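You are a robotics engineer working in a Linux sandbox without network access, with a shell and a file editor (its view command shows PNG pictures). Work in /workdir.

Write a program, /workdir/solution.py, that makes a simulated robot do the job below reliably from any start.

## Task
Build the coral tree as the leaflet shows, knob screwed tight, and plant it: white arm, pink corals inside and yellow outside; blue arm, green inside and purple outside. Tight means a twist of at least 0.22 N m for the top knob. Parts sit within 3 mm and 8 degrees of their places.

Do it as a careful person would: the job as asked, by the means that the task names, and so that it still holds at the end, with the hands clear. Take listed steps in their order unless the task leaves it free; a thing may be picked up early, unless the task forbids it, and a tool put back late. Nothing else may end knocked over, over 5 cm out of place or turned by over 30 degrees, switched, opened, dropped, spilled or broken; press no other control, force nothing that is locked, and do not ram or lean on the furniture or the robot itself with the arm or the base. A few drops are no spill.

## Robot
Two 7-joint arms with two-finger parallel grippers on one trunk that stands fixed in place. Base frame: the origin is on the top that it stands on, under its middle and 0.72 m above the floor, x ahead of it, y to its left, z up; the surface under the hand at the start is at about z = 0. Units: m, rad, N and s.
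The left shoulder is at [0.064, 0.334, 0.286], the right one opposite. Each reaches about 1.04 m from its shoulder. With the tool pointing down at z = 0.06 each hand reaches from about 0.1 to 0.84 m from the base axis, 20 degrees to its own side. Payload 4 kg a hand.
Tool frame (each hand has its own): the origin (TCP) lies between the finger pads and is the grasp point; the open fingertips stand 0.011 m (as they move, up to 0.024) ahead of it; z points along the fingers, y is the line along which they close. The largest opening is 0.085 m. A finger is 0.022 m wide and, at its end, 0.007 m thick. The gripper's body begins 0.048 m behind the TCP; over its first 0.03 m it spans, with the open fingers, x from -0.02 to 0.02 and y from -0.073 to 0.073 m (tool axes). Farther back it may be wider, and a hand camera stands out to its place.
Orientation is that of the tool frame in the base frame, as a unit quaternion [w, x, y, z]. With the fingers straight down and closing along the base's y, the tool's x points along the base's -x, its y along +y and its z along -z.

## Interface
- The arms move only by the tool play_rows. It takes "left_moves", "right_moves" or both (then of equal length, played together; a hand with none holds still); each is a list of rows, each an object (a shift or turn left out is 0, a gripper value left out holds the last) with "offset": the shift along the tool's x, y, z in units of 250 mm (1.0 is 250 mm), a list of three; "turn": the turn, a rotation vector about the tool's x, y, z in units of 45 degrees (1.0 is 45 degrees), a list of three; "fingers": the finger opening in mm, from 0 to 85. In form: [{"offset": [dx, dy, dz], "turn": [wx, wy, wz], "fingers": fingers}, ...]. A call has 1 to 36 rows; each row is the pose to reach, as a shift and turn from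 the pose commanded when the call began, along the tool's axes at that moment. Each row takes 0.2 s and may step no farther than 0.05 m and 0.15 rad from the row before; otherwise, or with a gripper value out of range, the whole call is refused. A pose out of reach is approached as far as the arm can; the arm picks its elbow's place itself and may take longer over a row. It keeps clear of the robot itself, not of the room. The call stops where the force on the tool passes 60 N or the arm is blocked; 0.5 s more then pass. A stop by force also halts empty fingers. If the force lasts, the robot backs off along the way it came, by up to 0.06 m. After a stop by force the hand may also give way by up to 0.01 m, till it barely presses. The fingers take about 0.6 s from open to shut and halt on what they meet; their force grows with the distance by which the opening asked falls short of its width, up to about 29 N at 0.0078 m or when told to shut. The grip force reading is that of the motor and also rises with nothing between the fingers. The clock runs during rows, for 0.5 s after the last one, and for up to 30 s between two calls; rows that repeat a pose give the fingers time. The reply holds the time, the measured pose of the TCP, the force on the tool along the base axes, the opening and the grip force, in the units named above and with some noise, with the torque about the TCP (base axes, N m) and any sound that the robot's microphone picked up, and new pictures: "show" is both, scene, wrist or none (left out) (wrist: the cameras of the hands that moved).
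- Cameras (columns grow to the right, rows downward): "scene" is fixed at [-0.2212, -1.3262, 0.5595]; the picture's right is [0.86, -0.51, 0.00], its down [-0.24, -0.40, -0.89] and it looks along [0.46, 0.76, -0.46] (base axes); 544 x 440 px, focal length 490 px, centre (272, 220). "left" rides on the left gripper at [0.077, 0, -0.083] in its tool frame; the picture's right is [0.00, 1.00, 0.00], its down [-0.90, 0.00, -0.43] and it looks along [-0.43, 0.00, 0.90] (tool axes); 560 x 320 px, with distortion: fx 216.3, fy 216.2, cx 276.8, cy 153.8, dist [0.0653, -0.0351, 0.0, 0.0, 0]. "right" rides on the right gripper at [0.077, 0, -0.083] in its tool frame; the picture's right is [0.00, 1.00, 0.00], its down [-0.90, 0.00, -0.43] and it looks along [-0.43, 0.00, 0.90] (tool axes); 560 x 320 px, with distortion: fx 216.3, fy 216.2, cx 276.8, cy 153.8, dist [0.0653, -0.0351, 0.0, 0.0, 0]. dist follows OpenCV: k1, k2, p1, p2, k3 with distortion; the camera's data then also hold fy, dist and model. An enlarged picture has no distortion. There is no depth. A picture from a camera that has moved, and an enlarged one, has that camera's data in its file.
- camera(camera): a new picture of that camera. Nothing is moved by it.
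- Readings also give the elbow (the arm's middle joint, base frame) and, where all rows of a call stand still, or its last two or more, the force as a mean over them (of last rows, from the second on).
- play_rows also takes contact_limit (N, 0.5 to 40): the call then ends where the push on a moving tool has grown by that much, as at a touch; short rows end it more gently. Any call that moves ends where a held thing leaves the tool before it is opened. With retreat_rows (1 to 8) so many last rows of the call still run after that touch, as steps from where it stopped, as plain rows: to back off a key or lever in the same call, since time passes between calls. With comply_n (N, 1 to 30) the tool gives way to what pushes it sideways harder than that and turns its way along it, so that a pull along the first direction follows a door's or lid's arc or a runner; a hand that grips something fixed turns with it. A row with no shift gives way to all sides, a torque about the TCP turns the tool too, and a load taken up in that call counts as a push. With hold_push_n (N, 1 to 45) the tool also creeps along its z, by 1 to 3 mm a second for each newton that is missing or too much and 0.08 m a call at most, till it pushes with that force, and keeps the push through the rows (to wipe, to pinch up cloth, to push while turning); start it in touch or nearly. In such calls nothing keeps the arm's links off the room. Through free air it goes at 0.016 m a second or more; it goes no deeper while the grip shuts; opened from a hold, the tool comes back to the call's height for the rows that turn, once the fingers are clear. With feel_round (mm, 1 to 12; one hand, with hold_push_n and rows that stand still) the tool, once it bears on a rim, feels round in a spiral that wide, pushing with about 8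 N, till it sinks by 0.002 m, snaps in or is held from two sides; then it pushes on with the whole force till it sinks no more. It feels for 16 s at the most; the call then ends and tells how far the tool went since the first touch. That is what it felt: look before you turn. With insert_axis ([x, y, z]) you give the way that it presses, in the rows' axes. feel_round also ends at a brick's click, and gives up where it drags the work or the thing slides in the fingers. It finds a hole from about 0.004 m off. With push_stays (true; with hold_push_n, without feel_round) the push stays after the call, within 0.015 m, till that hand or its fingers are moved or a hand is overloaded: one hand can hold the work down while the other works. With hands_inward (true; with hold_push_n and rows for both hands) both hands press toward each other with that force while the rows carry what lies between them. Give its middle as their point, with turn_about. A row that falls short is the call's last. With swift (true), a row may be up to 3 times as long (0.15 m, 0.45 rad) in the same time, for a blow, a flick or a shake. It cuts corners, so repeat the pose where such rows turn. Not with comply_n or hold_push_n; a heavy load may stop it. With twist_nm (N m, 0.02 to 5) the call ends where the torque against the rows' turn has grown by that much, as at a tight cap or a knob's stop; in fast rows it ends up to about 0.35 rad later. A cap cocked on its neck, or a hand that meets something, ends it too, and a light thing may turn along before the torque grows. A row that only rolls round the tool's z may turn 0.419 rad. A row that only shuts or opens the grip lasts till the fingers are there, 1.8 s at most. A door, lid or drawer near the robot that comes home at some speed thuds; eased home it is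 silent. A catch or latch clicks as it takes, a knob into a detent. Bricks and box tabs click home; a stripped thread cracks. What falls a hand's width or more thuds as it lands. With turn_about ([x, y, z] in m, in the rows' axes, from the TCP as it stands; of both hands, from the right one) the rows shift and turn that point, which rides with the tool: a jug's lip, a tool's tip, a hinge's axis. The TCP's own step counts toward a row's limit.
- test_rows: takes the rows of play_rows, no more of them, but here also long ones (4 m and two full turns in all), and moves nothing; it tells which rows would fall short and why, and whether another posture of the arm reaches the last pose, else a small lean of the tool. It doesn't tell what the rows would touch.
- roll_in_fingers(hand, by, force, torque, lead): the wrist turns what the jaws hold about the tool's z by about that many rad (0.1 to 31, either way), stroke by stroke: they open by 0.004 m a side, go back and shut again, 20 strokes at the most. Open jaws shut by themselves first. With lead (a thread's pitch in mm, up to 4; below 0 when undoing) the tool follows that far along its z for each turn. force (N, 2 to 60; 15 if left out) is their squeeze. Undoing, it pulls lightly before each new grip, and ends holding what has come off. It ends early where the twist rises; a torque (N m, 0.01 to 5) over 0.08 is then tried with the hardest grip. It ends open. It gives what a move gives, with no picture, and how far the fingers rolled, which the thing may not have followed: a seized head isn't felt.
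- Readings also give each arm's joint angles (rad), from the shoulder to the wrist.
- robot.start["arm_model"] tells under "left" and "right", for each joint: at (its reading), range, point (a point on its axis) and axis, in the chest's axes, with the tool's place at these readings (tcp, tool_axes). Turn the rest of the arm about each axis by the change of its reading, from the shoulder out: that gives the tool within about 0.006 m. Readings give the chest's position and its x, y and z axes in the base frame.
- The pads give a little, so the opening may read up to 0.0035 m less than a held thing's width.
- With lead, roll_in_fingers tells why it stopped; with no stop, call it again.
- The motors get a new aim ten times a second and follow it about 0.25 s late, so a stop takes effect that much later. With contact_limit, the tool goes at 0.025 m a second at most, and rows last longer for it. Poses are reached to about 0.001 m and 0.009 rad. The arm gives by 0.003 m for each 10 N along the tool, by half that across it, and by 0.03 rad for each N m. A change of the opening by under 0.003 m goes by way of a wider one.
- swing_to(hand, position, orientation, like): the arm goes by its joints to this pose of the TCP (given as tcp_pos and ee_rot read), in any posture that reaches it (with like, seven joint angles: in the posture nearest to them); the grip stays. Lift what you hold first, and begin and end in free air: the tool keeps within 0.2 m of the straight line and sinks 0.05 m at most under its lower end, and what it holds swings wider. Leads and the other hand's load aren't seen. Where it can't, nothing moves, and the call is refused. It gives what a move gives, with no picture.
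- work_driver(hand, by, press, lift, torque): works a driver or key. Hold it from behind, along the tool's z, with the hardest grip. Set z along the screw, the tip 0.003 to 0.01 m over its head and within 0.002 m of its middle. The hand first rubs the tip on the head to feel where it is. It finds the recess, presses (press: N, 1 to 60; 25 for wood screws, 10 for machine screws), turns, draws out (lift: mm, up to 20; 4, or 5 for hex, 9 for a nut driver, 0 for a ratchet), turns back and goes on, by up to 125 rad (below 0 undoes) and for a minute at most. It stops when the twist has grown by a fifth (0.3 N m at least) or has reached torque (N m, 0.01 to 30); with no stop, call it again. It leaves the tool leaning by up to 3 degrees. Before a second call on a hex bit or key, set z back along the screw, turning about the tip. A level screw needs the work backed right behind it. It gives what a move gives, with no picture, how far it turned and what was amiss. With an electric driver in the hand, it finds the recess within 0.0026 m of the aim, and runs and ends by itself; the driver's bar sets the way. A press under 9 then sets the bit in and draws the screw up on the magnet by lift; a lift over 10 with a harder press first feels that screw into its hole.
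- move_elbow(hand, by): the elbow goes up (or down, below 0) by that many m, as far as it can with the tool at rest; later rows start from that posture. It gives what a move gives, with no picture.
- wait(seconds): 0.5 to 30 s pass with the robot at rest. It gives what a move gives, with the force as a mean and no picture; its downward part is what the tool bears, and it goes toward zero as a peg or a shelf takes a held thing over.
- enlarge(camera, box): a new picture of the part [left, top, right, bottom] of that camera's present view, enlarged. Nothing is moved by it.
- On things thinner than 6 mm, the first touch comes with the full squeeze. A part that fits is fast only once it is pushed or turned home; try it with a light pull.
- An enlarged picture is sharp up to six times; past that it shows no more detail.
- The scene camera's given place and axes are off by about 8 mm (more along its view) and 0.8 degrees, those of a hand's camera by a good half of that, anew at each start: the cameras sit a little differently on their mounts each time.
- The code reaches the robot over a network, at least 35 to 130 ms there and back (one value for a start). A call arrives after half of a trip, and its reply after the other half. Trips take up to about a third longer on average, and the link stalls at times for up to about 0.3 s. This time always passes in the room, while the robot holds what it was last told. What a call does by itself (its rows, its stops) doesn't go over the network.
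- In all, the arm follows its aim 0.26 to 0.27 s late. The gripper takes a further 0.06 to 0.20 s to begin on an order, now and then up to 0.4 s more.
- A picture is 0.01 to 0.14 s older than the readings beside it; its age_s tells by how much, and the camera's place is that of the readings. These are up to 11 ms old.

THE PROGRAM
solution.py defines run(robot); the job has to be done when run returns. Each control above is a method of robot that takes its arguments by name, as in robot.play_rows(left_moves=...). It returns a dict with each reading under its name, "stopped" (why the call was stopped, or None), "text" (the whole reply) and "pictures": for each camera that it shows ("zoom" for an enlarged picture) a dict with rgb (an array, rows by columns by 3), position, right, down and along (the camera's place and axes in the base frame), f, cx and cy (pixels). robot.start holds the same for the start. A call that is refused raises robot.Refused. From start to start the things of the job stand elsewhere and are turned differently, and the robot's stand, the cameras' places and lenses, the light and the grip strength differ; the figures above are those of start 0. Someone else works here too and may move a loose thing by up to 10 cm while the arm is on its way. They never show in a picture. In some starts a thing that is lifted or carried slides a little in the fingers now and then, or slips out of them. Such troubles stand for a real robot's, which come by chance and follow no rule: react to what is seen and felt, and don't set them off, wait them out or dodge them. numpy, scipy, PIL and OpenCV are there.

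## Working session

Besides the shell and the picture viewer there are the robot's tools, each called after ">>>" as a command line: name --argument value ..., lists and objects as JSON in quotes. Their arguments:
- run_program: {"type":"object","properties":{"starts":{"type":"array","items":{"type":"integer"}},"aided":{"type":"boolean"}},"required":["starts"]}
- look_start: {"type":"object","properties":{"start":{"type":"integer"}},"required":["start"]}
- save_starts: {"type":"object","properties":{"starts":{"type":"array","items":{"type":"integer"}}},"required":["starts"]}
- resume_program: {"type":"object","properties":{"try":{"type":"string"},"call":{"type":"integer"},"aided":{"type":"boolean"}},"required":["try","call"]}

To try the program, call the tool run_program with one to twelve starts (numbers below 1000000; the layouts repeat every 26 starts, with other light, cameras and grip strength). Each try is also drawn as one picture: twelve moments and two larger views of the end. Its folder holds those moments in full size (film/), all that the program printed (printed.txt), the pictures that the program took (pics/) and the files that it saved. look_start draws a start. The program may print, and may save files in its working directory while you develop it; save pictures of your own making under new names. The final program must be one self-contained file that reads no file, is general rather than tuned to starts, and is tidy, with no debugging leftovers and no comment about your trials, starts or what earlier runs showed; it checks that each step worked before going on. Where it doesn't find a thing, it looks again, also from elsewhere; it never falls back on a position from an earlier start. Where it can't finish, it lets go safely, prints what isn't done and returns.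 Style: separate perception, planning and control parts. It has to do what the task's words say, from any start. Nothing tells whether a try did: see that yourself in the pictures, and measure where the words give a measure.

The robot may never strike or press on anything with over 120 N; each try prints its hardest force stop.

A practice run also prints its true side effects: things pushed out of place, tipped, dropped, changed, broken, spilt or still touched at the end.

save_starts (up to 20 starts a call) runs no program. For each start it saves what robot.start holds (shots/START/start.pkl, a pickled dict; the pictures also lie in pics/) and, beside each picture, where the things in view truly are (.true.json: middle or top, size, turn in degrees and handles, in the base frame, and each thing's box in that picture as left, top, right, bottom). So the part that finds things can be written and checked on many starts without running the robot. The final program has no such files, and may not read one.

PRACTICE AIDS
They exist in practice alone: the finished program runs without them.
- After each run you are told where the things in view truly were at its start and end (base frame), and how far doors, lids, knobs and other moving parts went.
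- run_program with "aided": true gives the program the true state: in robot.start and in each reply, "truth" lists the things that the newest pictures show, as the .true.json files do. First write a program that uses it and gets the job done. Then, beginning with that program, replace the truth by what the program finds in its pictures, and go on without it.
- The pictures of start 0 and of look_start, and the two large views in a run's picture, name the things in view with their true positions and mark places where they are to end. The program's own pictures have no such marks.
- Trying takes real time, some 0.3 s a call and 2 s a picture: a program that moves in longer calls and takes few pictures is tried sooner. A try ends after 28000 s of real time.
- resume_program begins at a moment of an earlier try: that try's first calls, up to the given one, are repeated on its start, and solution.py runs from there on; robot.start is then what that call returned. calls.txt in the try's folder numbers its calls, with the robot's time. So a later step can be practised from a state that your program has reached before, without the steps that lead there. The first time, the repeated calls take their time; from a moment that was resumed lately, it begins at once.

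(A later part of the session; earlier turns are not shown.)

```bash
cd /workdir && cat src/5_planning.py
```

```text
# ======================================================================================
# Planning
# ======================================================================================

AMPLE = 0.015       # more clearance than this counts for nothing
RELEASE = 0.012     # the fingers open by this much to let go
EASY = 3.5          # a plan that costs less than this is taken without a look at roundabout ones
TILTS = (0, 12, -12, 22, -22, 30, -30, 38, -38, 48, -48, -53, 62, 70)
UPWARD = np.vstack([Z, ring(0.6, 0.8, corners=8), ring(0.98, 0.2, corners=8)])


@dataclass(eq=False)
class Grip:
    tool: np.ndarray        # in the frame of the thing
    width: float
    cost: float


@dataclass(eq=False)
class Seat:
    """Where a thing is to go: it fits there in that many turns about z, and sinks by `depth` on the way."""
    place: np.ndarray       # in the frame of the base, if there is one
    turns: int
    depth: float = 0.0
    base: Thing = None

    @property
    def pose(self):
        return self.base.pose @ self.place if self.base else self.place

    @property
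    def ways(self):
        return [turn(Z * 2 * np.pi * k / self.turns) for k in range(self.turns)]


@dataclass(eq=False)
class Pick:
    grasp: np.ndarray
    hover: np.ndarray
    opening: float
    cost: float


@dataclass(eq=False)
class Transfer:
    arm: "Arm"
    thing: Thing
    grip: Grip
    pick: Pick
    seat: Seat
    turned: np.ndarray      # the thing's pose in the frame of the seat
    cost: float             # with that of the transfers that have to follow

    @property
    def outcome(self):
        return {self.thing: self.seat.pose @ self.turned}


@lru_cache(None)
def grips(kind):
    """The ways to hold the kind's body between the pads, best first."""
    found = []
    for yaw in np.arange(0, 360, 15 if kind.is_round else 90):
        length, width = kind.size[:2] if yaw % 180 == 0 else kind.size[1::-1]
        if width > 0.065:
            continue
        pad = np.array(list(itertools.product(np.linspace(-0.011, 0.011, 23), [0], np.linspace(-0.036, 0, 37))))
        for tilt in TILTS:
            axes = pointing_down(0, tilt * DEGREE)
            points = apply(axes, pad + Z * fingertip(width))
            height = kind.grip_floor - points[:, 2].min()
            middle = points[points[:, 2] + height < kind.size[2], 0].mean()
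            offsets = (0, 0.03, -0.03, 0.045, -0.045, 0.065, -0.065) if length > 0.1 else (0,)
            for offset in offsets + (math.copysign(0.003, tilt),) * (abs(tilt) > 45 and not kind.is_round):
                cost = (tilt / (60 if kind.size[2] > 0.03 else 32)) ** 2 + (5 * offset / length) ** 2
                found.append(Grip(turn(Z * yaw * DEGREE) @ shift(offset - middle, 0, height) @ axes, width, cost))
    return sorted(found, key=lambda grip: grip.cost)


def sphere_cloud(solids, margin):
    return np.vstack([solid.spheres() for solid in solids]) + (0, 0, 0, margin)


@lru_cache(None)
def hand_spheres(millimetres):
    return [sphere_cloud(solids, margin)
            for solids, margin in zip(hand_shape(millimetres / 1000), (0.0005, 0.003, 0.007))]


@lru_cache(None)
def load_spheres(kind):
    return sphere_cloud(kind.solids, 0.0)


class Room:
    """Solids to keep clear of. As much as `leeway` of the usual margins may be used up."""

    def __init__(self, solids, leeway):
        self.planes = np.array([solid.planes for solid in solids]).reshape(-1, 10, 4)
        self.low = np.array([solid.low for solid in solids]).reshape(-1, 3)
        self.high = np.array([solid.high for solid in solids]).reshape(-1, 3)
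        self.leeway = leeway

    def slack(self, spheres, pose=np.eye(4), margin=0.0):
        """The least gap, beyond the margin, between these spheres and the solids."""
        centres = apply(pose, spheres[:, :3]).astype(np.float32)
        reach = spheres[:, 3].max() + margin + AMPLE
        near = self.planes[((self.low < centres.max(0) + reach) & (self.high > centres.min(0) - reach)).all(1)]
        if not len(near):
            return AMPLE
        return min(AMPLE, ((near[..., :3] @ centres.T + near[..., 3:]).max(1) - spheres[:, 3]).min() - margin + self.leeway)

    def hand_cost(self, poses, opening, margin=0.0):
        """A cost that rises as the hand comes near anything on its way through the poses; endless if it touches."""
        fingers, *others = hand_spheres(round(opening * 1000))
        least = AMPLE
        for pose in poses:
            least = min([least] + [self.slack(spheres, pose, margin) for spheres in others])
            if least < 0 or self.slack(fingers, pose, margin) < 0:
                return math.inf
        return (1 - least / AMPLE) ** 2

    def load_passes(self, kind, poses, margin):
        return all(self.slack(load_spheres(kind), pose, margin) >= 0 for pose in poses)

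    def links_pass(self, kinematics, joints):
        elbow, wrist, tool = kinematics.forward(joints)
        centres = np.vstack([np.linspace(elbow, wrist, 9), np.linspace(wrist, apply(tool, -0.19 * Z), 4)])
        return self.slack(np.insert(centres, 3, 0.06, axis=1)) >= 0


def reach_cost(kinematics, poses):
    """The worst strain on the joints on the way through the poses."""
    worst, joints = 0.0, None
    for pose in poses:
        before, joints = joints, kinematics.solve(pose, joints)
        worst = max(worst, kinematics.strain(joints))
        if worst == math.inf:
            break
        if before is not None and abs(joints - before).max() > 0.3:
            worst = math.inf if abs(joints - before).max() > 2 else max(worst, 2.0)
    return worst


def way_cost(arm, room, poses, opening):
    """The cost of a straight way that leads from free air in to the work."""
    cost = reach_cost(arm.kinematics, poses)
    if cost < math.inf:
        cost += room.hand_cost(poses[::-1], opening)
    if cost < math.inf and room.links_pass(arm.kinematics, arm.kinematics.solve(poses[-1])):
        return cost
    return math.inf


def bends(poses):
    """The first and the last of these evenly spaced poses, and those at which their way bends."""
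    return [pose for k, pose in enumerate(poses)
            if k in (0, len(poses) - 1) or not np.allclose(poses[k - 1] + poses[k + 1], 2 * pose)]


def joint_travel(a, b):
    return float(abs(a - b) @ (0.1, 0.1, 0.0, 0.1, 0.05, 0.05, 0.05))


def above_seat(pose, seat):
    return shift(z=max(seat.depth + 0.035, 0.06)) @ pose


class Planner:
    def __init__(self, scene, arms):
        self.scene, self.arms = scene, arms
        self.failed = []        # transfers that went wrong; grips like theirs are shunned
        self.leeway = 0.0       # raised for a transfer that cannot be made with the usual margins

    def room(self, arm, without=()):
        """What this arm has to keep clear of while the other one is parked."""
        solids = self.scene.obstacles(without) + [arm.kinematics.column]
        for other in self.arms:
            if other is not arm:
                pose = self.parking_pose(other)
                solids += other.kinematics.links(other.kinematics.solve(pose)) + [cylinder(0.2, -0.18, 0.02).moved(pose)]
        return Room(solids, self.leeway)

    @staticmethod
    def parking_pose(arm):
        x, y, _ = arm.kinematics.shoulder
        return on_table(x, y, math.copysign(65 * DEGREE, y)) @ shift(0.28, 0, 0.45) @ pointing_down(np.pi)

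    def pick(self, arm, room, thing, grip):
        """The best way in to take the thing with this grip, or None."""
        pose, grasp = thing.pose, thing.pose @ grip.tool
        if grasp[2, 2] > -0.25 or arm.kinematics.strain(arm.kinematics.solve(grasp)) == math.inf:
            return None
        ways = [(Z, 0.0)] + [(-grasp[:3, 2], 0.5)] * bool(grasp[2, 2] > -0.97 and not thing.kind.peg)
        for (away, way_price), (gap, gap_price) in itertools.product(ways, ((0.011, 0.0), (0.007, 0.3), (0.004, 1.0))):
            hover = frame(0.08 * away) @ grasp
            way, opening = straight(hover, grasp), grip.width + 2 * gap
            cost = way_cost(arm, room, way, opening)
            if cost < math.inf:
                cost += room.hand_cost([grasp], grip.width) + min(room.hand_cost([shift(z=0.06) @ hover], opening), 1.5)
            if cost < math.inf and room.load_passes(
                    thing.kind, [frame(p[:3, 3] - grasp[:3, 3]) @ pose for p in way[:-1]], -0.006):
                cost += sum(max(0, 1.5 - 2.5 * angle(grasp, plan.pick.grasp)) for plan in self.failed
                            if plan.thing is thing and distance(grasp, plan.pick.grasp) < 0.02)
                return Pick(grasp, hover, opening, cost + way_price + gap_price)
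        return None

    def put_cost(self, arm, room, tool, grip, seat):
        if arm.kinematics.strain(arm.kinematics.solve(tool)) == math.inf:
            return math.inf
        return way_cost(arm, room, straight(above_seat(tool, seat), tool), grip.width + RELEASE)

    def put(self, arm, seat):
        """The best turn in which the thing that the arm holds can be put into the seat, or None."""
        room, grip = self.room(arm), Grip(inverse(arm.in_hand), arm.opening, 0.0)
        best, limit = None, math.inf
        for turned in seat.ways:
            tool = seat.pose @ turned @ grip.tool
            cost = self.put_cost(arm, room, tool, grip, seat)
            if cost < limit:
                cost += 2 * joint_travel(arm.joints, arm.kinematics.solve(tool))
            if cost < limit:
                best, limit = turned, cost
        return best

    def transfer(self, thing, seat, limit=math.inf):
        """The best way to bring the thing to the seat with one grip, or None if none costs less than the limit."""
        best = None
        for arm in sorted(self.arms, key=lambda a: a.price):
            room, known = self.room(arm, [thing]), {}
            for grip in grips(thing.kind):
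                if arm.price + grip.cost >= limit:
                    break
                if thing.kind is KNOB and seat.base and grip.tool[2, 2] > -0.999:
                    continue
                puts = []
                for turned in seat.ways:
                    tool = seat.pose @ turned @ grip.tool
                    key = (tool + 2).round(4).tobytes()
                    if key not in known:
                        known[key] = self.put_cost(arm, room, tool, grip, seat), arm.kinematics.solve(tool)
                    if arm.price + grip.cost + known[key][0] < limit:
                        puts.append((turned, *known[key]))
                pick = puts and self.pick(arm, room, thing, grip)
                if not pick:
                    continue
                at_pick = arm.kinematics.solve(pick.hover)
                for turned, put_cost, at_put in puts:
                    cost = (arm.price + grip.cost + pick.cost + put_cost
                            + joint_travel(arm.joints, at_pick) + joint_travel(at_pick, at_put))
                    if cost < limit:
                        best, limit = Transfer(arm, thing, grip, pick, seat, turned, cost), cost
        return best

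    def via_free_place(self, thing, then, limit, later=None):
        """The best transfer of the thing to a free place, given the plan that `then(limit)` makes afterwards.

        `later` tells where other things will be by that time.
        """
        best, later = None, later or {}
        for stop in self.free_places(thing, later)[:14]:
            first = self.transfer(thing, stop, limit - 0.5)
            if first:
                with self.scene.supposing({**later, **first.outcome}):
                    second = then(limit - 0.5 - first.cost)
                if second:
                    first.cost += second.cost + 0.5
                    best, limit = first, first.cost - 0.3
        return best

    def relay(self, thing, seat, limit=math.inf, later=None):
        """The first of two transfers that bring the thing to the seat, or None."""
        return self.via_free_place(thing, lambda rest: self.transfer(thing, seat, rest), limit, later)

    def make_way(self, thing, seat, limit=math.inf):
        """A transfer of another part that stands in the way, or None."""
        def then(rest):
            return self.transfer(thing, seat, rest) or (rest == math.inf and self.relay(thing, seat))

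        def nearness(other):
            return min(distance(other.pose, thing.pose), distance(other.pose, seat.pose))

        parts = [other for other in self.scene.standing([thing]) if other.state == "loose" and other.kind not in (STAND, TRAY)]
        for other in sorted(parts, key=nearness)[:4]:
            with self.scene.supposing({other: shift(z=-1)}):
                helps = then(limit - 1)
            plan = helps and self.via_free_place(other, then, limit)
            if plan:
                return plan
        return None

    def next_transfer(self, things, seat):
        """The first transfer of the best way to get one of the things to the seat, or None."""
        best = None
        for way in (self.transfer, self.relay, self.make_way):
            for thing in things:
                best = way(thing, seat, best.cost if best else math.inf) or best
            if best and best.cost < EASY:
                break
        return best

    def seat(self, step):
        base = self.scene.all(step.base)[0]
        return Seat(step.seat, step.kind.fits or 24, step.depth, base)

    def open_steps(self):
        """The steps that are still to be done, in their order."""
        return [step for step in STEPS if all(distance(thing.pose, self.seat(step).pose) > 0.02
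                                              for thing in self.scene.all(step.kind, "fitted"))]

    def plan(self, step):
        """The next transfer toward getting this step done, or None."""
        for self.leeway in (0.0, 0.003):
            plan = step.kind is WHITE_ARM and self.forestall([each for each in self.open_steps() if each.base is STAND])
            plan = plan or self.next_transfer(self.scene.all(step.kind, "loose"), self.seat(step))
            if plan:
                return plan
        return None

    def forestall(self, steps):
        """A transfer that takes a part out of where the tree will close in on it during these steps, or None."""
        later = {}
        for step in steps:
            seat = self.seat(step)
            thing = next(thing for thing in self.scene.all(step.kind, "loose") if thing not in later)
            if any(solid.gap(thing.middle) < 0.15 for other in later for solid in Thing(other.kind, later[other]).solids):
                with self.scene.supposing(later):
                    plan = self.transfer(thing, seat, EASY) or self.next_transfer([thing], seat)
                early = (not plan or plan.cost > EASY) and self.relay(thing, seat, plan.cost - 0.5 if plan else math.inf, later)
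                if early:
                    return early
            later[thing] = seat.pose
        return None

    def free_places(self, thing, later):
        """Seats for a short stop, those with most room and in easy reach first."""
        if thing.kind.peg:
            tray = self.scene.all(TRAY)[0]
            return [Seat(hole, 24, thing.kind.peg, tray) for hole in self.scene.free_holes(tray, thing)]
        places = np.array(list(itertools.product(np.arange(0.1, 0.5, 0.02), np.arange(*self.scene.span, 0.02), [0.0])))
        solids = self.scene.obstacles([thing])[1:] + self.scene.fixtures
        solids += [solid for other in later for solid in Thing(other.kind, later[other]).solids]
        room = np.min([solid.gap(places + Z * max(solid.low[2], 0)) for solid in solids], axis=0) - thing.kind.radius
        out = np.min([np.linalg.norm((places - arm.kinematics.shoulder)[:, :2], axis=1) for arm in self.arms], axis=0)
        merit = np.minimum(room, 0.05) + 0.5 * np.minimum(out, 0.3) - 0.03 * np.linalg.norm(places - thing.middle, axis=1)
        chosen = []
        for k in np.argsort(-merit):
            if room[k] > 0.012 and all(np.linalg.norm(places[k] - other) > 0.06 for other in chosen):
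                chosen.append(places[k])
        return [Seat(frame(place), 24) for place in chosen]

    @staticmethod
    def passage_cost(arm, room, poses, margin=0.0):
        """The cost of taking the hand, as it is and with its load, through these poses."""
        if arm.load and not room.load_passes(arm.load.kind, [pose @ arm.in_hand for pose in poses], margin):
            return math.inf
        return room.hand_cost(poses, arm.opening, margin)

    def ladder(self, arm, room, pose):
        """Poses that lead step by step from this one up into open air."""
        def cost(way):
            after = frame(0.04 * way) @ rungs[-1]
            return (reach_cost(arm.kinematics, [after]) + 1.5 * (1 - way[2])
                    + min(self.passage_cost(arm, room, straight(rungs[-1], after)[1:]), 5)
                    + self.passage_cost(arm, room, straight(rungs[-1], after)[1:], -0.003)
                    + min(self.passage_cost(arm, room, [after], 0.015), 1))

        rungs = [pose]
        while rungs[-1][2, 3] < 0.44 and len(rungs) < 14:
            way = Z if cost(Z) < 0.3 else min(UPWARD, key=cost)
            if cost(way) == math.inf:
                break
            rungs.append(frame(0.04 * way) @ rungs[-1])
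        return rungs

    def route(self, arm, goal, floor=0.0):
        """The lowest clear way to the goal: poses to climb through, and after a swing those to come down through."""
        room, kinematics = self.room(arm), arm.kinematics
        ladders = [self.ladder(arm, room, pose) for pose in (arm.pose, goal)]
        ends = [[rungs[:k + 1] for k, rung in enumerate(rungs) if rung[2, 3] > floor or rung is rungs[-1]] for rungs in ladders]
        for up, down in sorted(itertools.product(*ends), key=lambda pair: len(pair[0]) + len(pair[1])):
            first, last = arm.joints if len(up) == 1 else kinematics.solve(up[-1]), kinematics.solve(down[-1])
            if last is None:
                continue
            postures = np.linspace(first, last, 3 + int(abs(last - first).max() / 0.06))[1:-1]
            if (self.passage_cost(arm, room, [kinematics.forward(joints)[2] for joints in postures], 0.018) < math.inf
                    and all(room.links_pass(kinematics, joints) for joints in postures[::2])):
                return bends(up), bends(down)[::-1]
        return None

    def viewpoint(self, arm, point, away, facing=None):
        """A pose from which the camera looks down on the point from that far, and its cost; or (None, inf).

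        `facing` is the hand's preferred turn about the vertical.
        """
        room, solids = self.room(arm), self.scene.blockers()
        solids = [solid for solid in solids if solid.gap(point) > 0.01] + [a.kinematics.column for a in self.arms]
        sights = np.vstack([Z] + [ring(math.sin(a * DEGREE), math.cos(a * DEGREE), corners=8) for a in (14, 28, 42)])
        options = []
        for yaw, tilt in itertools.product(range(0, 360, 30), (25, 5)):
            axes = pointing_down(yaw * DEGREE, tilt * DEGREE)
            askew = 0 if facing is None else 1 - math.cos(yaw * DEGREE - facing)
            for sight in sights:
                pose = frame(point + away * sight) @ axes @ frame(-CAMERA_MOUNT[:3, 3])
                x, y, z = apply(inverse(pose @ CAMERA_MOUNT), point)
                joints = arm.kinematics.solve(pose)
                strain = arm.kinematics.strain(joints)
                if strain < math.inf and abs(x) < 0.75 * z and -0.45 * z < y < 0.3 * z:
                    cost = 6 * (1 - sight[2]) + 2 * (y / z) ** 2 + joint_travel(arm.joints, joints)
                    options.append((cost + strain + askew, pose, joints))
        for cost, pose, joints in sorted(options, key=lambda option: option[0]):
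            eye = apply(pose, CAMERA_MOUNT[:3, 3])
            if (self.passage_cost(arm, room, [pose], 0.025) < math.inf and room.links_pass(arm.kinematics, joints)
                    and not hidden(eye, point[None], solids, 0.008)[0]):
                return pose, cost
        return None, math.inf
```

```bash
cd /workdir && cat src/6_control.py src/7_job.py
```

```text
# ======================================================================================
# Control
# ======================================================================================

ROW_TIME, MOST_ROWS, WIDE_OPEN = 0.2, 36, 0.085
CAREFUL, CREEPING = 0.025, 0.01     # speeds where a touch is possible, and where it is likely
SLIDE = 0.012                       # a load may have slid down by this much in the fingers


class Mishap(Exception):
    """Something did not go as planned; the step may be tried again."""


class Arm:
    """One arm with its hand and camera.

    The place that comes with a picture is truer than the joints' reading of the tool, so the poses
    that go in and out are corrected by the difference last seen between the two.
    """

    def __init__(self, robot, side):
        start = robot.start
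        self.robot, self.side = robot, side
        self.kinematics = Kinematics(start["arm_model"][side],
                                     frame(start["chest position"], np.transpose(start["chest axes"])))
        self.camera, self.lens = Camera(), start["pictures"][side]
        self.load = self.in_hand = None
        self.is_parked = False
        self.bias = np.zeros(6)
        self.read(start)
        self.aim = self.reading

    @property
    def price(self):
        """What it costs to bring this arm to work."""
        return 1.0 * self.is_parked + 1.0 * (not self.camera.is_calibrated)

    @property
    def pose(self):
        return self.biased(self.reading, self.bias)

    @staticmethod
    def biased(pose, bias):
        return frame(pose[:3, 3] + bias[:3], (turn(bias[3:]) @ pose)[:3, :3])

    def read(self, reply):
        def value(name):
            return np.array(reply[f"{self.side}_{name}"], float)

        self.reading = frame(value("tcp_pos"), Rotation.from_quat(np.roll(value("ee_rot"), -1)).as_matrix())
        self.joints, self.torque, self.opening = value("joint angles"), value("torque"), float(value("opening"))
        if self.load:
            self.load.pose = self.pose @ self.in_hand
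        return reply["stopped"]

    def check_grip(self):
        """Notes the load as lost if the fingers have closed on nothing."""
        if self.load and self.opening < self.load.kind.size[1] - 0.005:
            thing, self.load = self.load, None
            thing.lose()
            raise Mishap(f"the {thing.kind.name} has slipped out of the fingers")

    def play(self, steps, opening=None, **options):
        """Plays rows, each a shift and rotation vector from the present aim. Gives why they stopped, or None."""
        rows = [{"offset": list(step[:3] / 0.25), "turn": list(step[3:] / (45 * DEGREE))} for step in steps]
        if opening is not None:
            rows = [{**row, "fingers": 1000 * min(opening, WIDE_OPEN)} for row in rows]
        stopped = self.read(self.robot.play_rows(**{self.side + "_moves": rows}, **options))
        done, whole = step_between(self.aim, self.reading), steps[-1]
        weights = whole * (1, 1, 1, 0.01, 0.01, 0.01)
        self.aim = self.aim @ twist(whole * (done @ weights / (whole @ weights + 1e-12) if stopped else 1))
        if distance(self.aim, self.reading) > 0.006 or angle(self.aim, self.reading) > 0.05:
            self.aim, stopped = self.reading, stopped or "the arm fell short"
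        self.check_grip()
        return stopped

    def move(self, goal, speed=0.2, **options):
        """Goes straight to the goal and eases in. Gives why it stopped on the way, or None."""
        while True:
            step = step_between(self.aim, self.biased(goal, -self.bias))
            n = math.ceil(max(np.linalg.norm(step[:3]) / (speed * ROW_TIME), np.linalg.norm(step[3:]) / 0.13, 1))
            shares = np.r_[np.arange(1, n), [n - 0.3] * bool(speed > 0.03), n] / n
            stopped = self.play([step * share for share in shares[:MOST_ROWS]], **options)
            if stopped or len(shares) <= MOST_ROWS:
                return stopped

    def go(self, goal, speed=0.2):
        """A straight move through free air."""
        stopped = self.move(goal, speed)
        if stopped:
            raise Mishap(stopped)

    def swing(self, goal):
        """Goes to the goal by the joints. Gives whether the robot found a way."""
        aim = self.biased(goal, -self.bias)
        quaternion = np.roll(Rotation.from_matrix(aim[:3, :3]).as_quat(), 1)
        try:
            stopped = self.read(self.robot.swing_to(hand=self.side, position=list(aim[:3, 3]), orientation=list(quaternion),
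                                                    like=list(self.kinematics.solve(goal))))
        except self.robot.Refused:
            return False
        self.aim = self.reading if stopped else aim
        self.check_grip()
        if stopped:
            raise Mishap(stopped)
        return True

    def feel(self):
        """Presses the load on the rim that it has met and feels round for the way in."""
        self.play([np.zeros(6)] * 2, hold_push_n=8, feel_round=4, insert_axis=list(-self.aim[2, :3]))
        self.aim = frame(self.reading[:3, 3], self.aim[:3, :3])

    def insert(self, goal, depth):
        """Lowers the load to the goal, through an opening `depth` above it. Gives whether it is in."""
        def gap():
            return self.pose[2, 3] - goal[2, 3]

        home = min(0.6 * depth or SLIDE, SLIDE)
        for _ in range(3):
            for height, speed in ((depth + SLIDE, CAREFUL), (depth - 0.026, CREEPING), (SLIDE, CAREFUL), (0.0003, CREEPING)):
                if 0 < height < gap() and self.move(shift(z=height) @ goal, speed, contact_limit=8):
                    break
            before = gap()
            if not home < before < depth + SLIDE:
                break
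            self.feel()
            goal = frame((*self.pose[:2, 3], goal[2, 3]), goal[:3, :3])
            if not home < gap() < before - 0.002:
                break
        return gap() < home

    def rise(self, by):
        """Goes straight up, gently at first."""
        start = self.biased(self.aim, self.bias)
        self.move(shift(z=0.02) @ start, 0.05)
        self.move(shift(z=max(by, 0.02)) @ start, 0.15)

    def put_down(self):
        """Lowers the load on to whatever is under it and lets go."""
        thing = self.load
        self.move(shift(z=-min(solid.low[2] for solid in thing.solids)) @ self.pose, CAREFUL, contact_limit=3)
        self.load = None
        thing.lose()
        self.set_fingers(self.opening + RELEASE)
        self.rise(0.08)

    def screw_tight(self, torque):
        """Turns what is between the fingers down its thread. Gives whether it then withstands that torque."""
        rolled = 0.0
        for _ in range(8):
            reply = self.robot.roll_in_fingers(hand=self.side, by=31, lead=1000 * THREAD_PITCH, torque=torque)
            stopped = self.read(reply)
            self.aim, rolled = self.reading, rolled + reply["fingers rolled"]
            if stopped and (self.withstands(torque) or self.withstands(torque)):
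                return rolled > 2 * np.pi * 0.6 * THREAD_LENGTH / THREAD_PITCH
        return False

    def withstands(self, torque):
        """Grips hard, turns a little and lets go. Gives whether the twist grew by that torque."""
        opening = self.opening
        self.set_fingers(0.0)
        stopped = self.play([np.r_[0, 0, 0, 0, 0, 0.003 * k] for k in range(1, 25)], twist_nm=torque)
        self.set_fingers(opening)
        return "torque" in (stopped or "")

    def set_fingers(self, opening):
        self.play([np.zeros(6)], opening)

    def photograph(self, points=None):
        """A view that is enlarged to show these points; without any, the widest view."""
        height, width = self.lens["rgb"].shape[:2]
        size = np.array([width, height])
        low, high = np.zeros(2), size
        if points is not None:
            local = apply(inverse(self.pose @ CAMERA_MOUNT @ twist(self.camera.error)), points)
            pixels = (self.lens["cx"], self.lens["cy"]) + self.lens["f"] * local[:, :2] / np.maximum(local[:, 2:], 0.01)
            pixels = np.clip(pixels, 0, size)
            half = size * max(min(1.2 * (np.ptp(pixels, axis=0) / size).max(), 1), 0.3) / 2
            middle = np.clip((pixels.min(0) + pixels.max(0)) / 2, half, size - half)
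            low, high = middle - half, middle + half
        picture = self.robot.enlarge(camera=self.side, box=[round(edge) for edge in (*low, *high)])["pictures"]["zoom"]
        tool = camera_place(picture) @ inverse(CAMERA_MOUNT)
        self.bias = np.r_[tool[:3, 3] - self.reading[:3, 3], rotation_vector(tool @ inverse(self.reading))]
        fingers, knuckles, _ = hand_shape(self.opening)
        own = [solid.moved(tool) for solid in fingers + knuckles] + self.kinematics.links(self.joints)[1:4]
        return View(picture, self.camera, tool, own)



class Pilot:
    """Brings one arm at a time through free air to where it is needed; the other one waits out of the way."""

    def __init__(self, planner):
        self.planner = planner

    def travel(self, arm, goal):
        for other in self.planner.arms:
            if other is not arm:
                self.park(other)
        arm.is_parked = False
        self.follow_route(arm, goal)

    def park(self, arm):
        if not arm.is_parked:
            self.follow_route(arm, self.planner.parking_pose(arm))
            arm.is_parked = True

    def follow_route(self, arm, goal):
        for floor in (0.25, 0.4) if self.planner.scene.lost() else (0.0, 0.2, 0.3, 0.4):
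            route = self.planner.route(arm, goal, floor)
            if route is None:
                break
            up, down = route
            for pose in up[1:]:
                arm.go(pose)
            if arm.swing(down[0]):
                for pose in down[1:]:
                    arm.go(pose)
                return
        raise Mishap("there is no clear way for the arm")


# ======================================================================================
# The job
# ======================================================================================

OTHERS = (WEIGHT, LONG_COLLAR, SHORT_COLLAR)


class Lookout:
    """Takes the cameras to where they can tell the scene what it lacks."""

    def __init__(self, planner, pilot):
        self.planner, self.pilot, self.scene, self.arms = planner, pilot, planner.scene, planner.arms

    def look_at(self, arm, point, away, radius, facing=None):
        """A view from above of what lies within that radius of the point."""
        pose, _ = self.planner.viewpoint(arm, point, away, facing)
        if pose is None:
            raise Mishap("there is no place to look from")
        self.pilot.travel(arm, pose)
        if arm.camera.gains is None:
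            arm.photograph().balance()
        return arm.photograph(point + ring(radius, 0))

    def glance(self, point, away, radius, facing=None):
        """Like look_at with the handier arm; gives a list, which is empty if no camera can get there."""
        costs = {arm: self.planner.viewpoint(arm, point, away, facing)[1] + 2 * arm.price for arm in self.arms}
        arm = min(costs, key=costs.get)
        if costs[arm] == math.inf:
            return []
        self.calibrate(arm)
        return [self.look_at(arm, point, away, radius, facing)]

    def calibrate(self, arm):
        """Calibrates the arm's camera, if that is still to be done, on the big thing nearest to it."""
        scene = self.scene
        if arm.camera.is_calibrated:
            return
        mark = min((thing for thing in scene.things if thing.kind in (STAND, TRAY)),
                   key=lambda thing: abs(thing.middle - arm.kinematics.shoulder)[1] - thing.stands)
        views = [self.look_at(arm, mark.middle, away, radius, facing) for away, radius, facing in (
            (0.26, 0.13, np.pi / 2), (0.45, 0.3, np.pi), (0.26, 0.13, -np.pi / 2), (0.4, 0.25, 0))
            if self.planner.viewpoint(arm, mark.middle, away, facing)[0] is not None]
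        with scene.supposing({thing: thing.pose for thing in scene.things}):
            arm.camera.is_calibrated = scene.calibrate(views)

    def survey(self):
        """Finds the leaflet and all things of the kit, and calibrates the first camera."""
        scene, arm, views = self.scene, self.arms[0], []
        for each in self.arms:
            each.move(shift(z=UNKNOWN_HEIGHT + 0.08 - each.pose[2, 3]) @ each.pose)
        for y in (-0.3, 0.1, -0.7, 0.4):
            views.append(self.look_at(arm, np.array([0.26, y, 0]), 0.48, 0.35, 0))
            scene.discover(views[-1:], [STAND], 0.5)
            if scene.all(STAND):
                break
        else:
            raise Mishap("the stand is not to be seen")
        stand = scene.all(STAND)[0]
        views += [self.look_at(arm, stand.middle + y * Y, 0.47, 0.26, np.pi) for y in (-0.28, 0.0, 0.28)]
        scene.leaflet = leaning_wall(find_leaflet(views[-3:], stand.pose), LEAFLET_WIDTH + 0.04)
        scene.fence()
        views += [self.look_at(arm, stand.middle + 0.08 * Z, 0.23, 0.115, facing) for facing in (np.pi / 2, -np.pi / 2)]
        scene.calibrate(views)
        scene.leaflet = leaning_wall(find_leaflet(views[:-2], stand.pose), LEAFLET_WIDTH + 0.04)
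        scene.discover(views[:-2], LANDMARKS)
        arm.camera.is_calibrated = scene.calibrate(views)
        scene.fence()
        scene.discover(views, OTHERS)
        for kind in LANDMARKS + OTHERS:
            while kind in scene.missing():
                scene.things.append(Thing(kind, self.hunt(kind, stand.middle, views)))
                scene.fence()
        scene.read_tray(views)

    def hunt(self, kind, around, views=()):
        """The pose of a thing of this kind: looks in those views, around the point, and then all over the table."""
        ys = np.arange(-0.5, 0.6, 0.25) + self.scene.all(STAND)[0].middle[1]
        places = [(np.array([x, y, 0]), facing) for y in ys for x, facing in ((0.12, 0), (0.38, np.pi))]
        places = [(around * (1, 1, 0), None)] + sorted(places, key=lambda place: np.linalg.norm(place[0] - around))
        tried, radius = [], kind.radius + 0.04
        for point, facing in [(None, None)] * bool(views) + places:
            if point is not None:
                views = self.glance(point, 0.45, 0.24, facing)
            for seen in self.scene.candidates(views, kind)[:2]:
                middle = apply(seen.pose, kind.middle)
                if seen.quality > 0.3 and all(np.linalg.norm(middle - other) > 0.02 for other in tried):
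                    tried.append(middle)
                    close = self.glance(middle, 0.23 + kind.corners[:, 2].max(), radius) or self.glance(middle, 0.45, radius)
                    for again in self.scene.candidates(close, kind)[:1]:
                        if again.quality > 0.55:
                            return again.pose
        raise Mishap(f"the {kind.name} is not to be found")

    def find_lost(self):
        for thing in self.scene.lost():
            pose = self.hunt(thing.kind, thing.middle)
            alike = [pose @ way for way in Seat(pose, thing.kind.fits or 1).ways]
            self.scene.move(thing, min(alike, key=lambda each: angle(each, thing.pose)))
            thing.state = "loose"

    def review(self, thing):
        """Looks from above whether the thing and those round it are where they should be."""
        top = np.r_[thing.root.middle[:2], max(solid.high[2] for solid in thing.root.solids)]
        for view in self.glance(top, 0.25, 0.13) or self.glance(top, 0.45, 0.16):
            self.scene.review(view)


class Job:
    def __init__(self, robot):
        self.arms = [Arm(robot, side) for side in ("right", "left")]
        self.scene = Scene(TRUNK + [arm.kinematics.column for arm in self.arms])
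        self.planner = Planner(self.scene, self.arms)
        self.pilot = Pilot(self.planner)
        self.lookout = Lookout(self.planner, self.pilot)
        self.is_tight = False

    def fetch(self, plan):
        """Takes the thing and lifts it."""
        arm, thing, grip, scene = plan.arm, plan.thing, plan.grip, self.scene
        self.lookout.calibrate(arm)
        arm.set_fingers(plan.pick.opening)
        self.pilot.travel(arm, plan.pick.hover)
        view = arm.photograph()
        is_there = not scene.lacks(view, thing) if thing.kind.peg else scene.update(view, thing)
        pick = is_there and self.planner.pick(arm, self.planner.room(arm, [thing]), thing, grip)
        if not pick:
            raise Mishap(f"the {thing.kind.name} is not where it was")
        if pick.opening != plan.pick.opening:
            arm.set_fingers(pick.opening)
        arm.go(pick.hover)
        try:
            if arm.move(pick.grasp, CAREFUL, contact_limit=5):
                raise Mishap(f"the hand met something on its way to the {thing.kind.name}")
            if not (thing.kind.peg or scene.is_at_hand(arm.photograph(), thing)):
                raise Mishap(f"the {thing.kind.name} is not between the fingers")
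            arm.set_fingers(0.0)
            if abs(arm.opening - grip.width) > 0.0035:
                raise Mishap(f"the fingers did not close on the {thing.kind.name}")
        except Mishap:
            arm.set_fingers(pick.opening)
            arm.move(pick.hover, 0.1)
            raise
        arm.load, arm.in_hand = thing, between_pads(thing.kind, inverse(arm.pose) @ thing.pose)
        thing.state, thing.base = "held", None
        arm.go(shift(z=0.02) @ pick.grasp, 0.05)
        arm.go(pick.hover)

    def check_aim(self, arm, seat):
        """Looks from above the seat at the load and the seat. Gives whether the seat is where it should be."""
        kind, view = arm.load.kind, arm.photograph()
        if kind in ARMS:
            seen = locate_held(view, kind, arm.in_hand)
            if seen.quality < 0.4:
                raise Mishap(f"the {kind.name} has shifted in the fingers")
            arm.in_hand = inverse(view.tool) @ seen.pose
        if kind.peg:
            return self.scene.update_by_hole(view, seat.base, seat.place)
        return seat.base is None or self.scene.update(view, seat.base, 0.78, 0.008, 0.0)

    def deliver(self, arm, seat, turned):
        """Brings the arm's load into the seat and lets go of it there."""
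        thing = arm.load

        def goal():
            return seat.pose @ turned @ inverse(arm.in_hand)

        for is_last in (seat.base is None, True):
            self.pilot.travel(arm, above_seat(goal(), seat))
            was_seen = self.check_aim(arm, seat)
            arm.go(above_seat(goal(), seat))
            if arm.insert(goal(), seat.depth):
                break
            arm.rise(above_seat(goal(), seat)[2, 3] - arm.pose[2, 3])
            if not is_last:
                self.lookout.review(seat.base)
            if is_last or not seat.base.stands:
                raise Mishap(f"the {thing.kind.name} does not go into its place")
        went_smoothly = was_seen and distance(arm.pose, goal()) < 0.003
        thing.pose, thing.base, arm.load = seat.pose @ turned, seat.base, None
        thing.state = "loose" if seat.base is None or seat.base.kind is TRAY else "fitted"
        opening = arm.opening + RELEASE
        if thing.kind is KNOB and seat.base:
            self.is_tight = arm.screw_tight(1.5 * TIGHT)
        arm.set_fingers(opening)
        arm.rise(max(seat.depth + 0.035, 0.08))
        if seat.base and not went_smoothly:
            self.lookout.review(seat.base)
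            if not seat.base.stands:
                thing.lose()

    def set_aside(self, arm):
        """Puts the arm's load down, at a free place if that can be done."""
        for seat in self.planner.free_places(arm.load, {}):
            turned = self.planner.put(arm, seat)
            if turned is not None:
                with suppress(Mishap):
                    self.deliver(arm, seat, turned)
                break
        if arm.load:
            with suppress(Mishap):
                arm.put_down()

    def carry_out(self, step):
        """Does one step of the leaflet."""
        for _ in range(12):
            self.lookout.find_lost()
            plan = self.planner.plan(step)
            if not plan:
                raise Mishap(f"no hand can bring the {step.kind.name} to its place")
            try:
                self.fetch(plan)
                self.deliver(plan.arm, plan.seat, plan.turned)
            except Mishap as mishap:
                print(f"Trying again, as {mishap}.")
                self.planner.failed.append(plan)
                if plan.arm.load:
                    self.set_aside(plan.arm)
                if plan.thing.stands:
                    self.lookout.review(plan.thing)
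            if step not in self.planner.open_steps():
                return
        raise Mishap(f"the {step.kind.name} did not reach its place in many attempts")

    def build(self):
        self.lookout.survey()
        stand, tray = self.scene.all(STAND) + self.scene.all(TRAY)
        for _ in range(3):
            for step in self.planner.open_steps():
                self.carry_out(step)
                if step.kind is KNOB:
                    self.lookout.review(stand)
                    self.lookout.review(tray)
            self.lookout.review(stand)
            if not self.planner.open_steps():
                break

    def finish(self):
        """Takes the hands clear and tells what is left undone."""
        for arm in self.arms:
            with suppress(Mishap):
                self.pilot.park(arm)
        left = [step.kind.name for step in self.planner.open_steps()] + ["tightening the knob"] * (not self.is_tight)
        print("Not done: " + ", ".join(left) + "." if left else "The coral tree is built, tight and planted.")


def run(robot):
    job = Job(robot)
    try:
        job.build()
    except (Mishap, robot.Refused) as reason:
        print(f"Giving up, as {reason}.")
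    job.finish()
```

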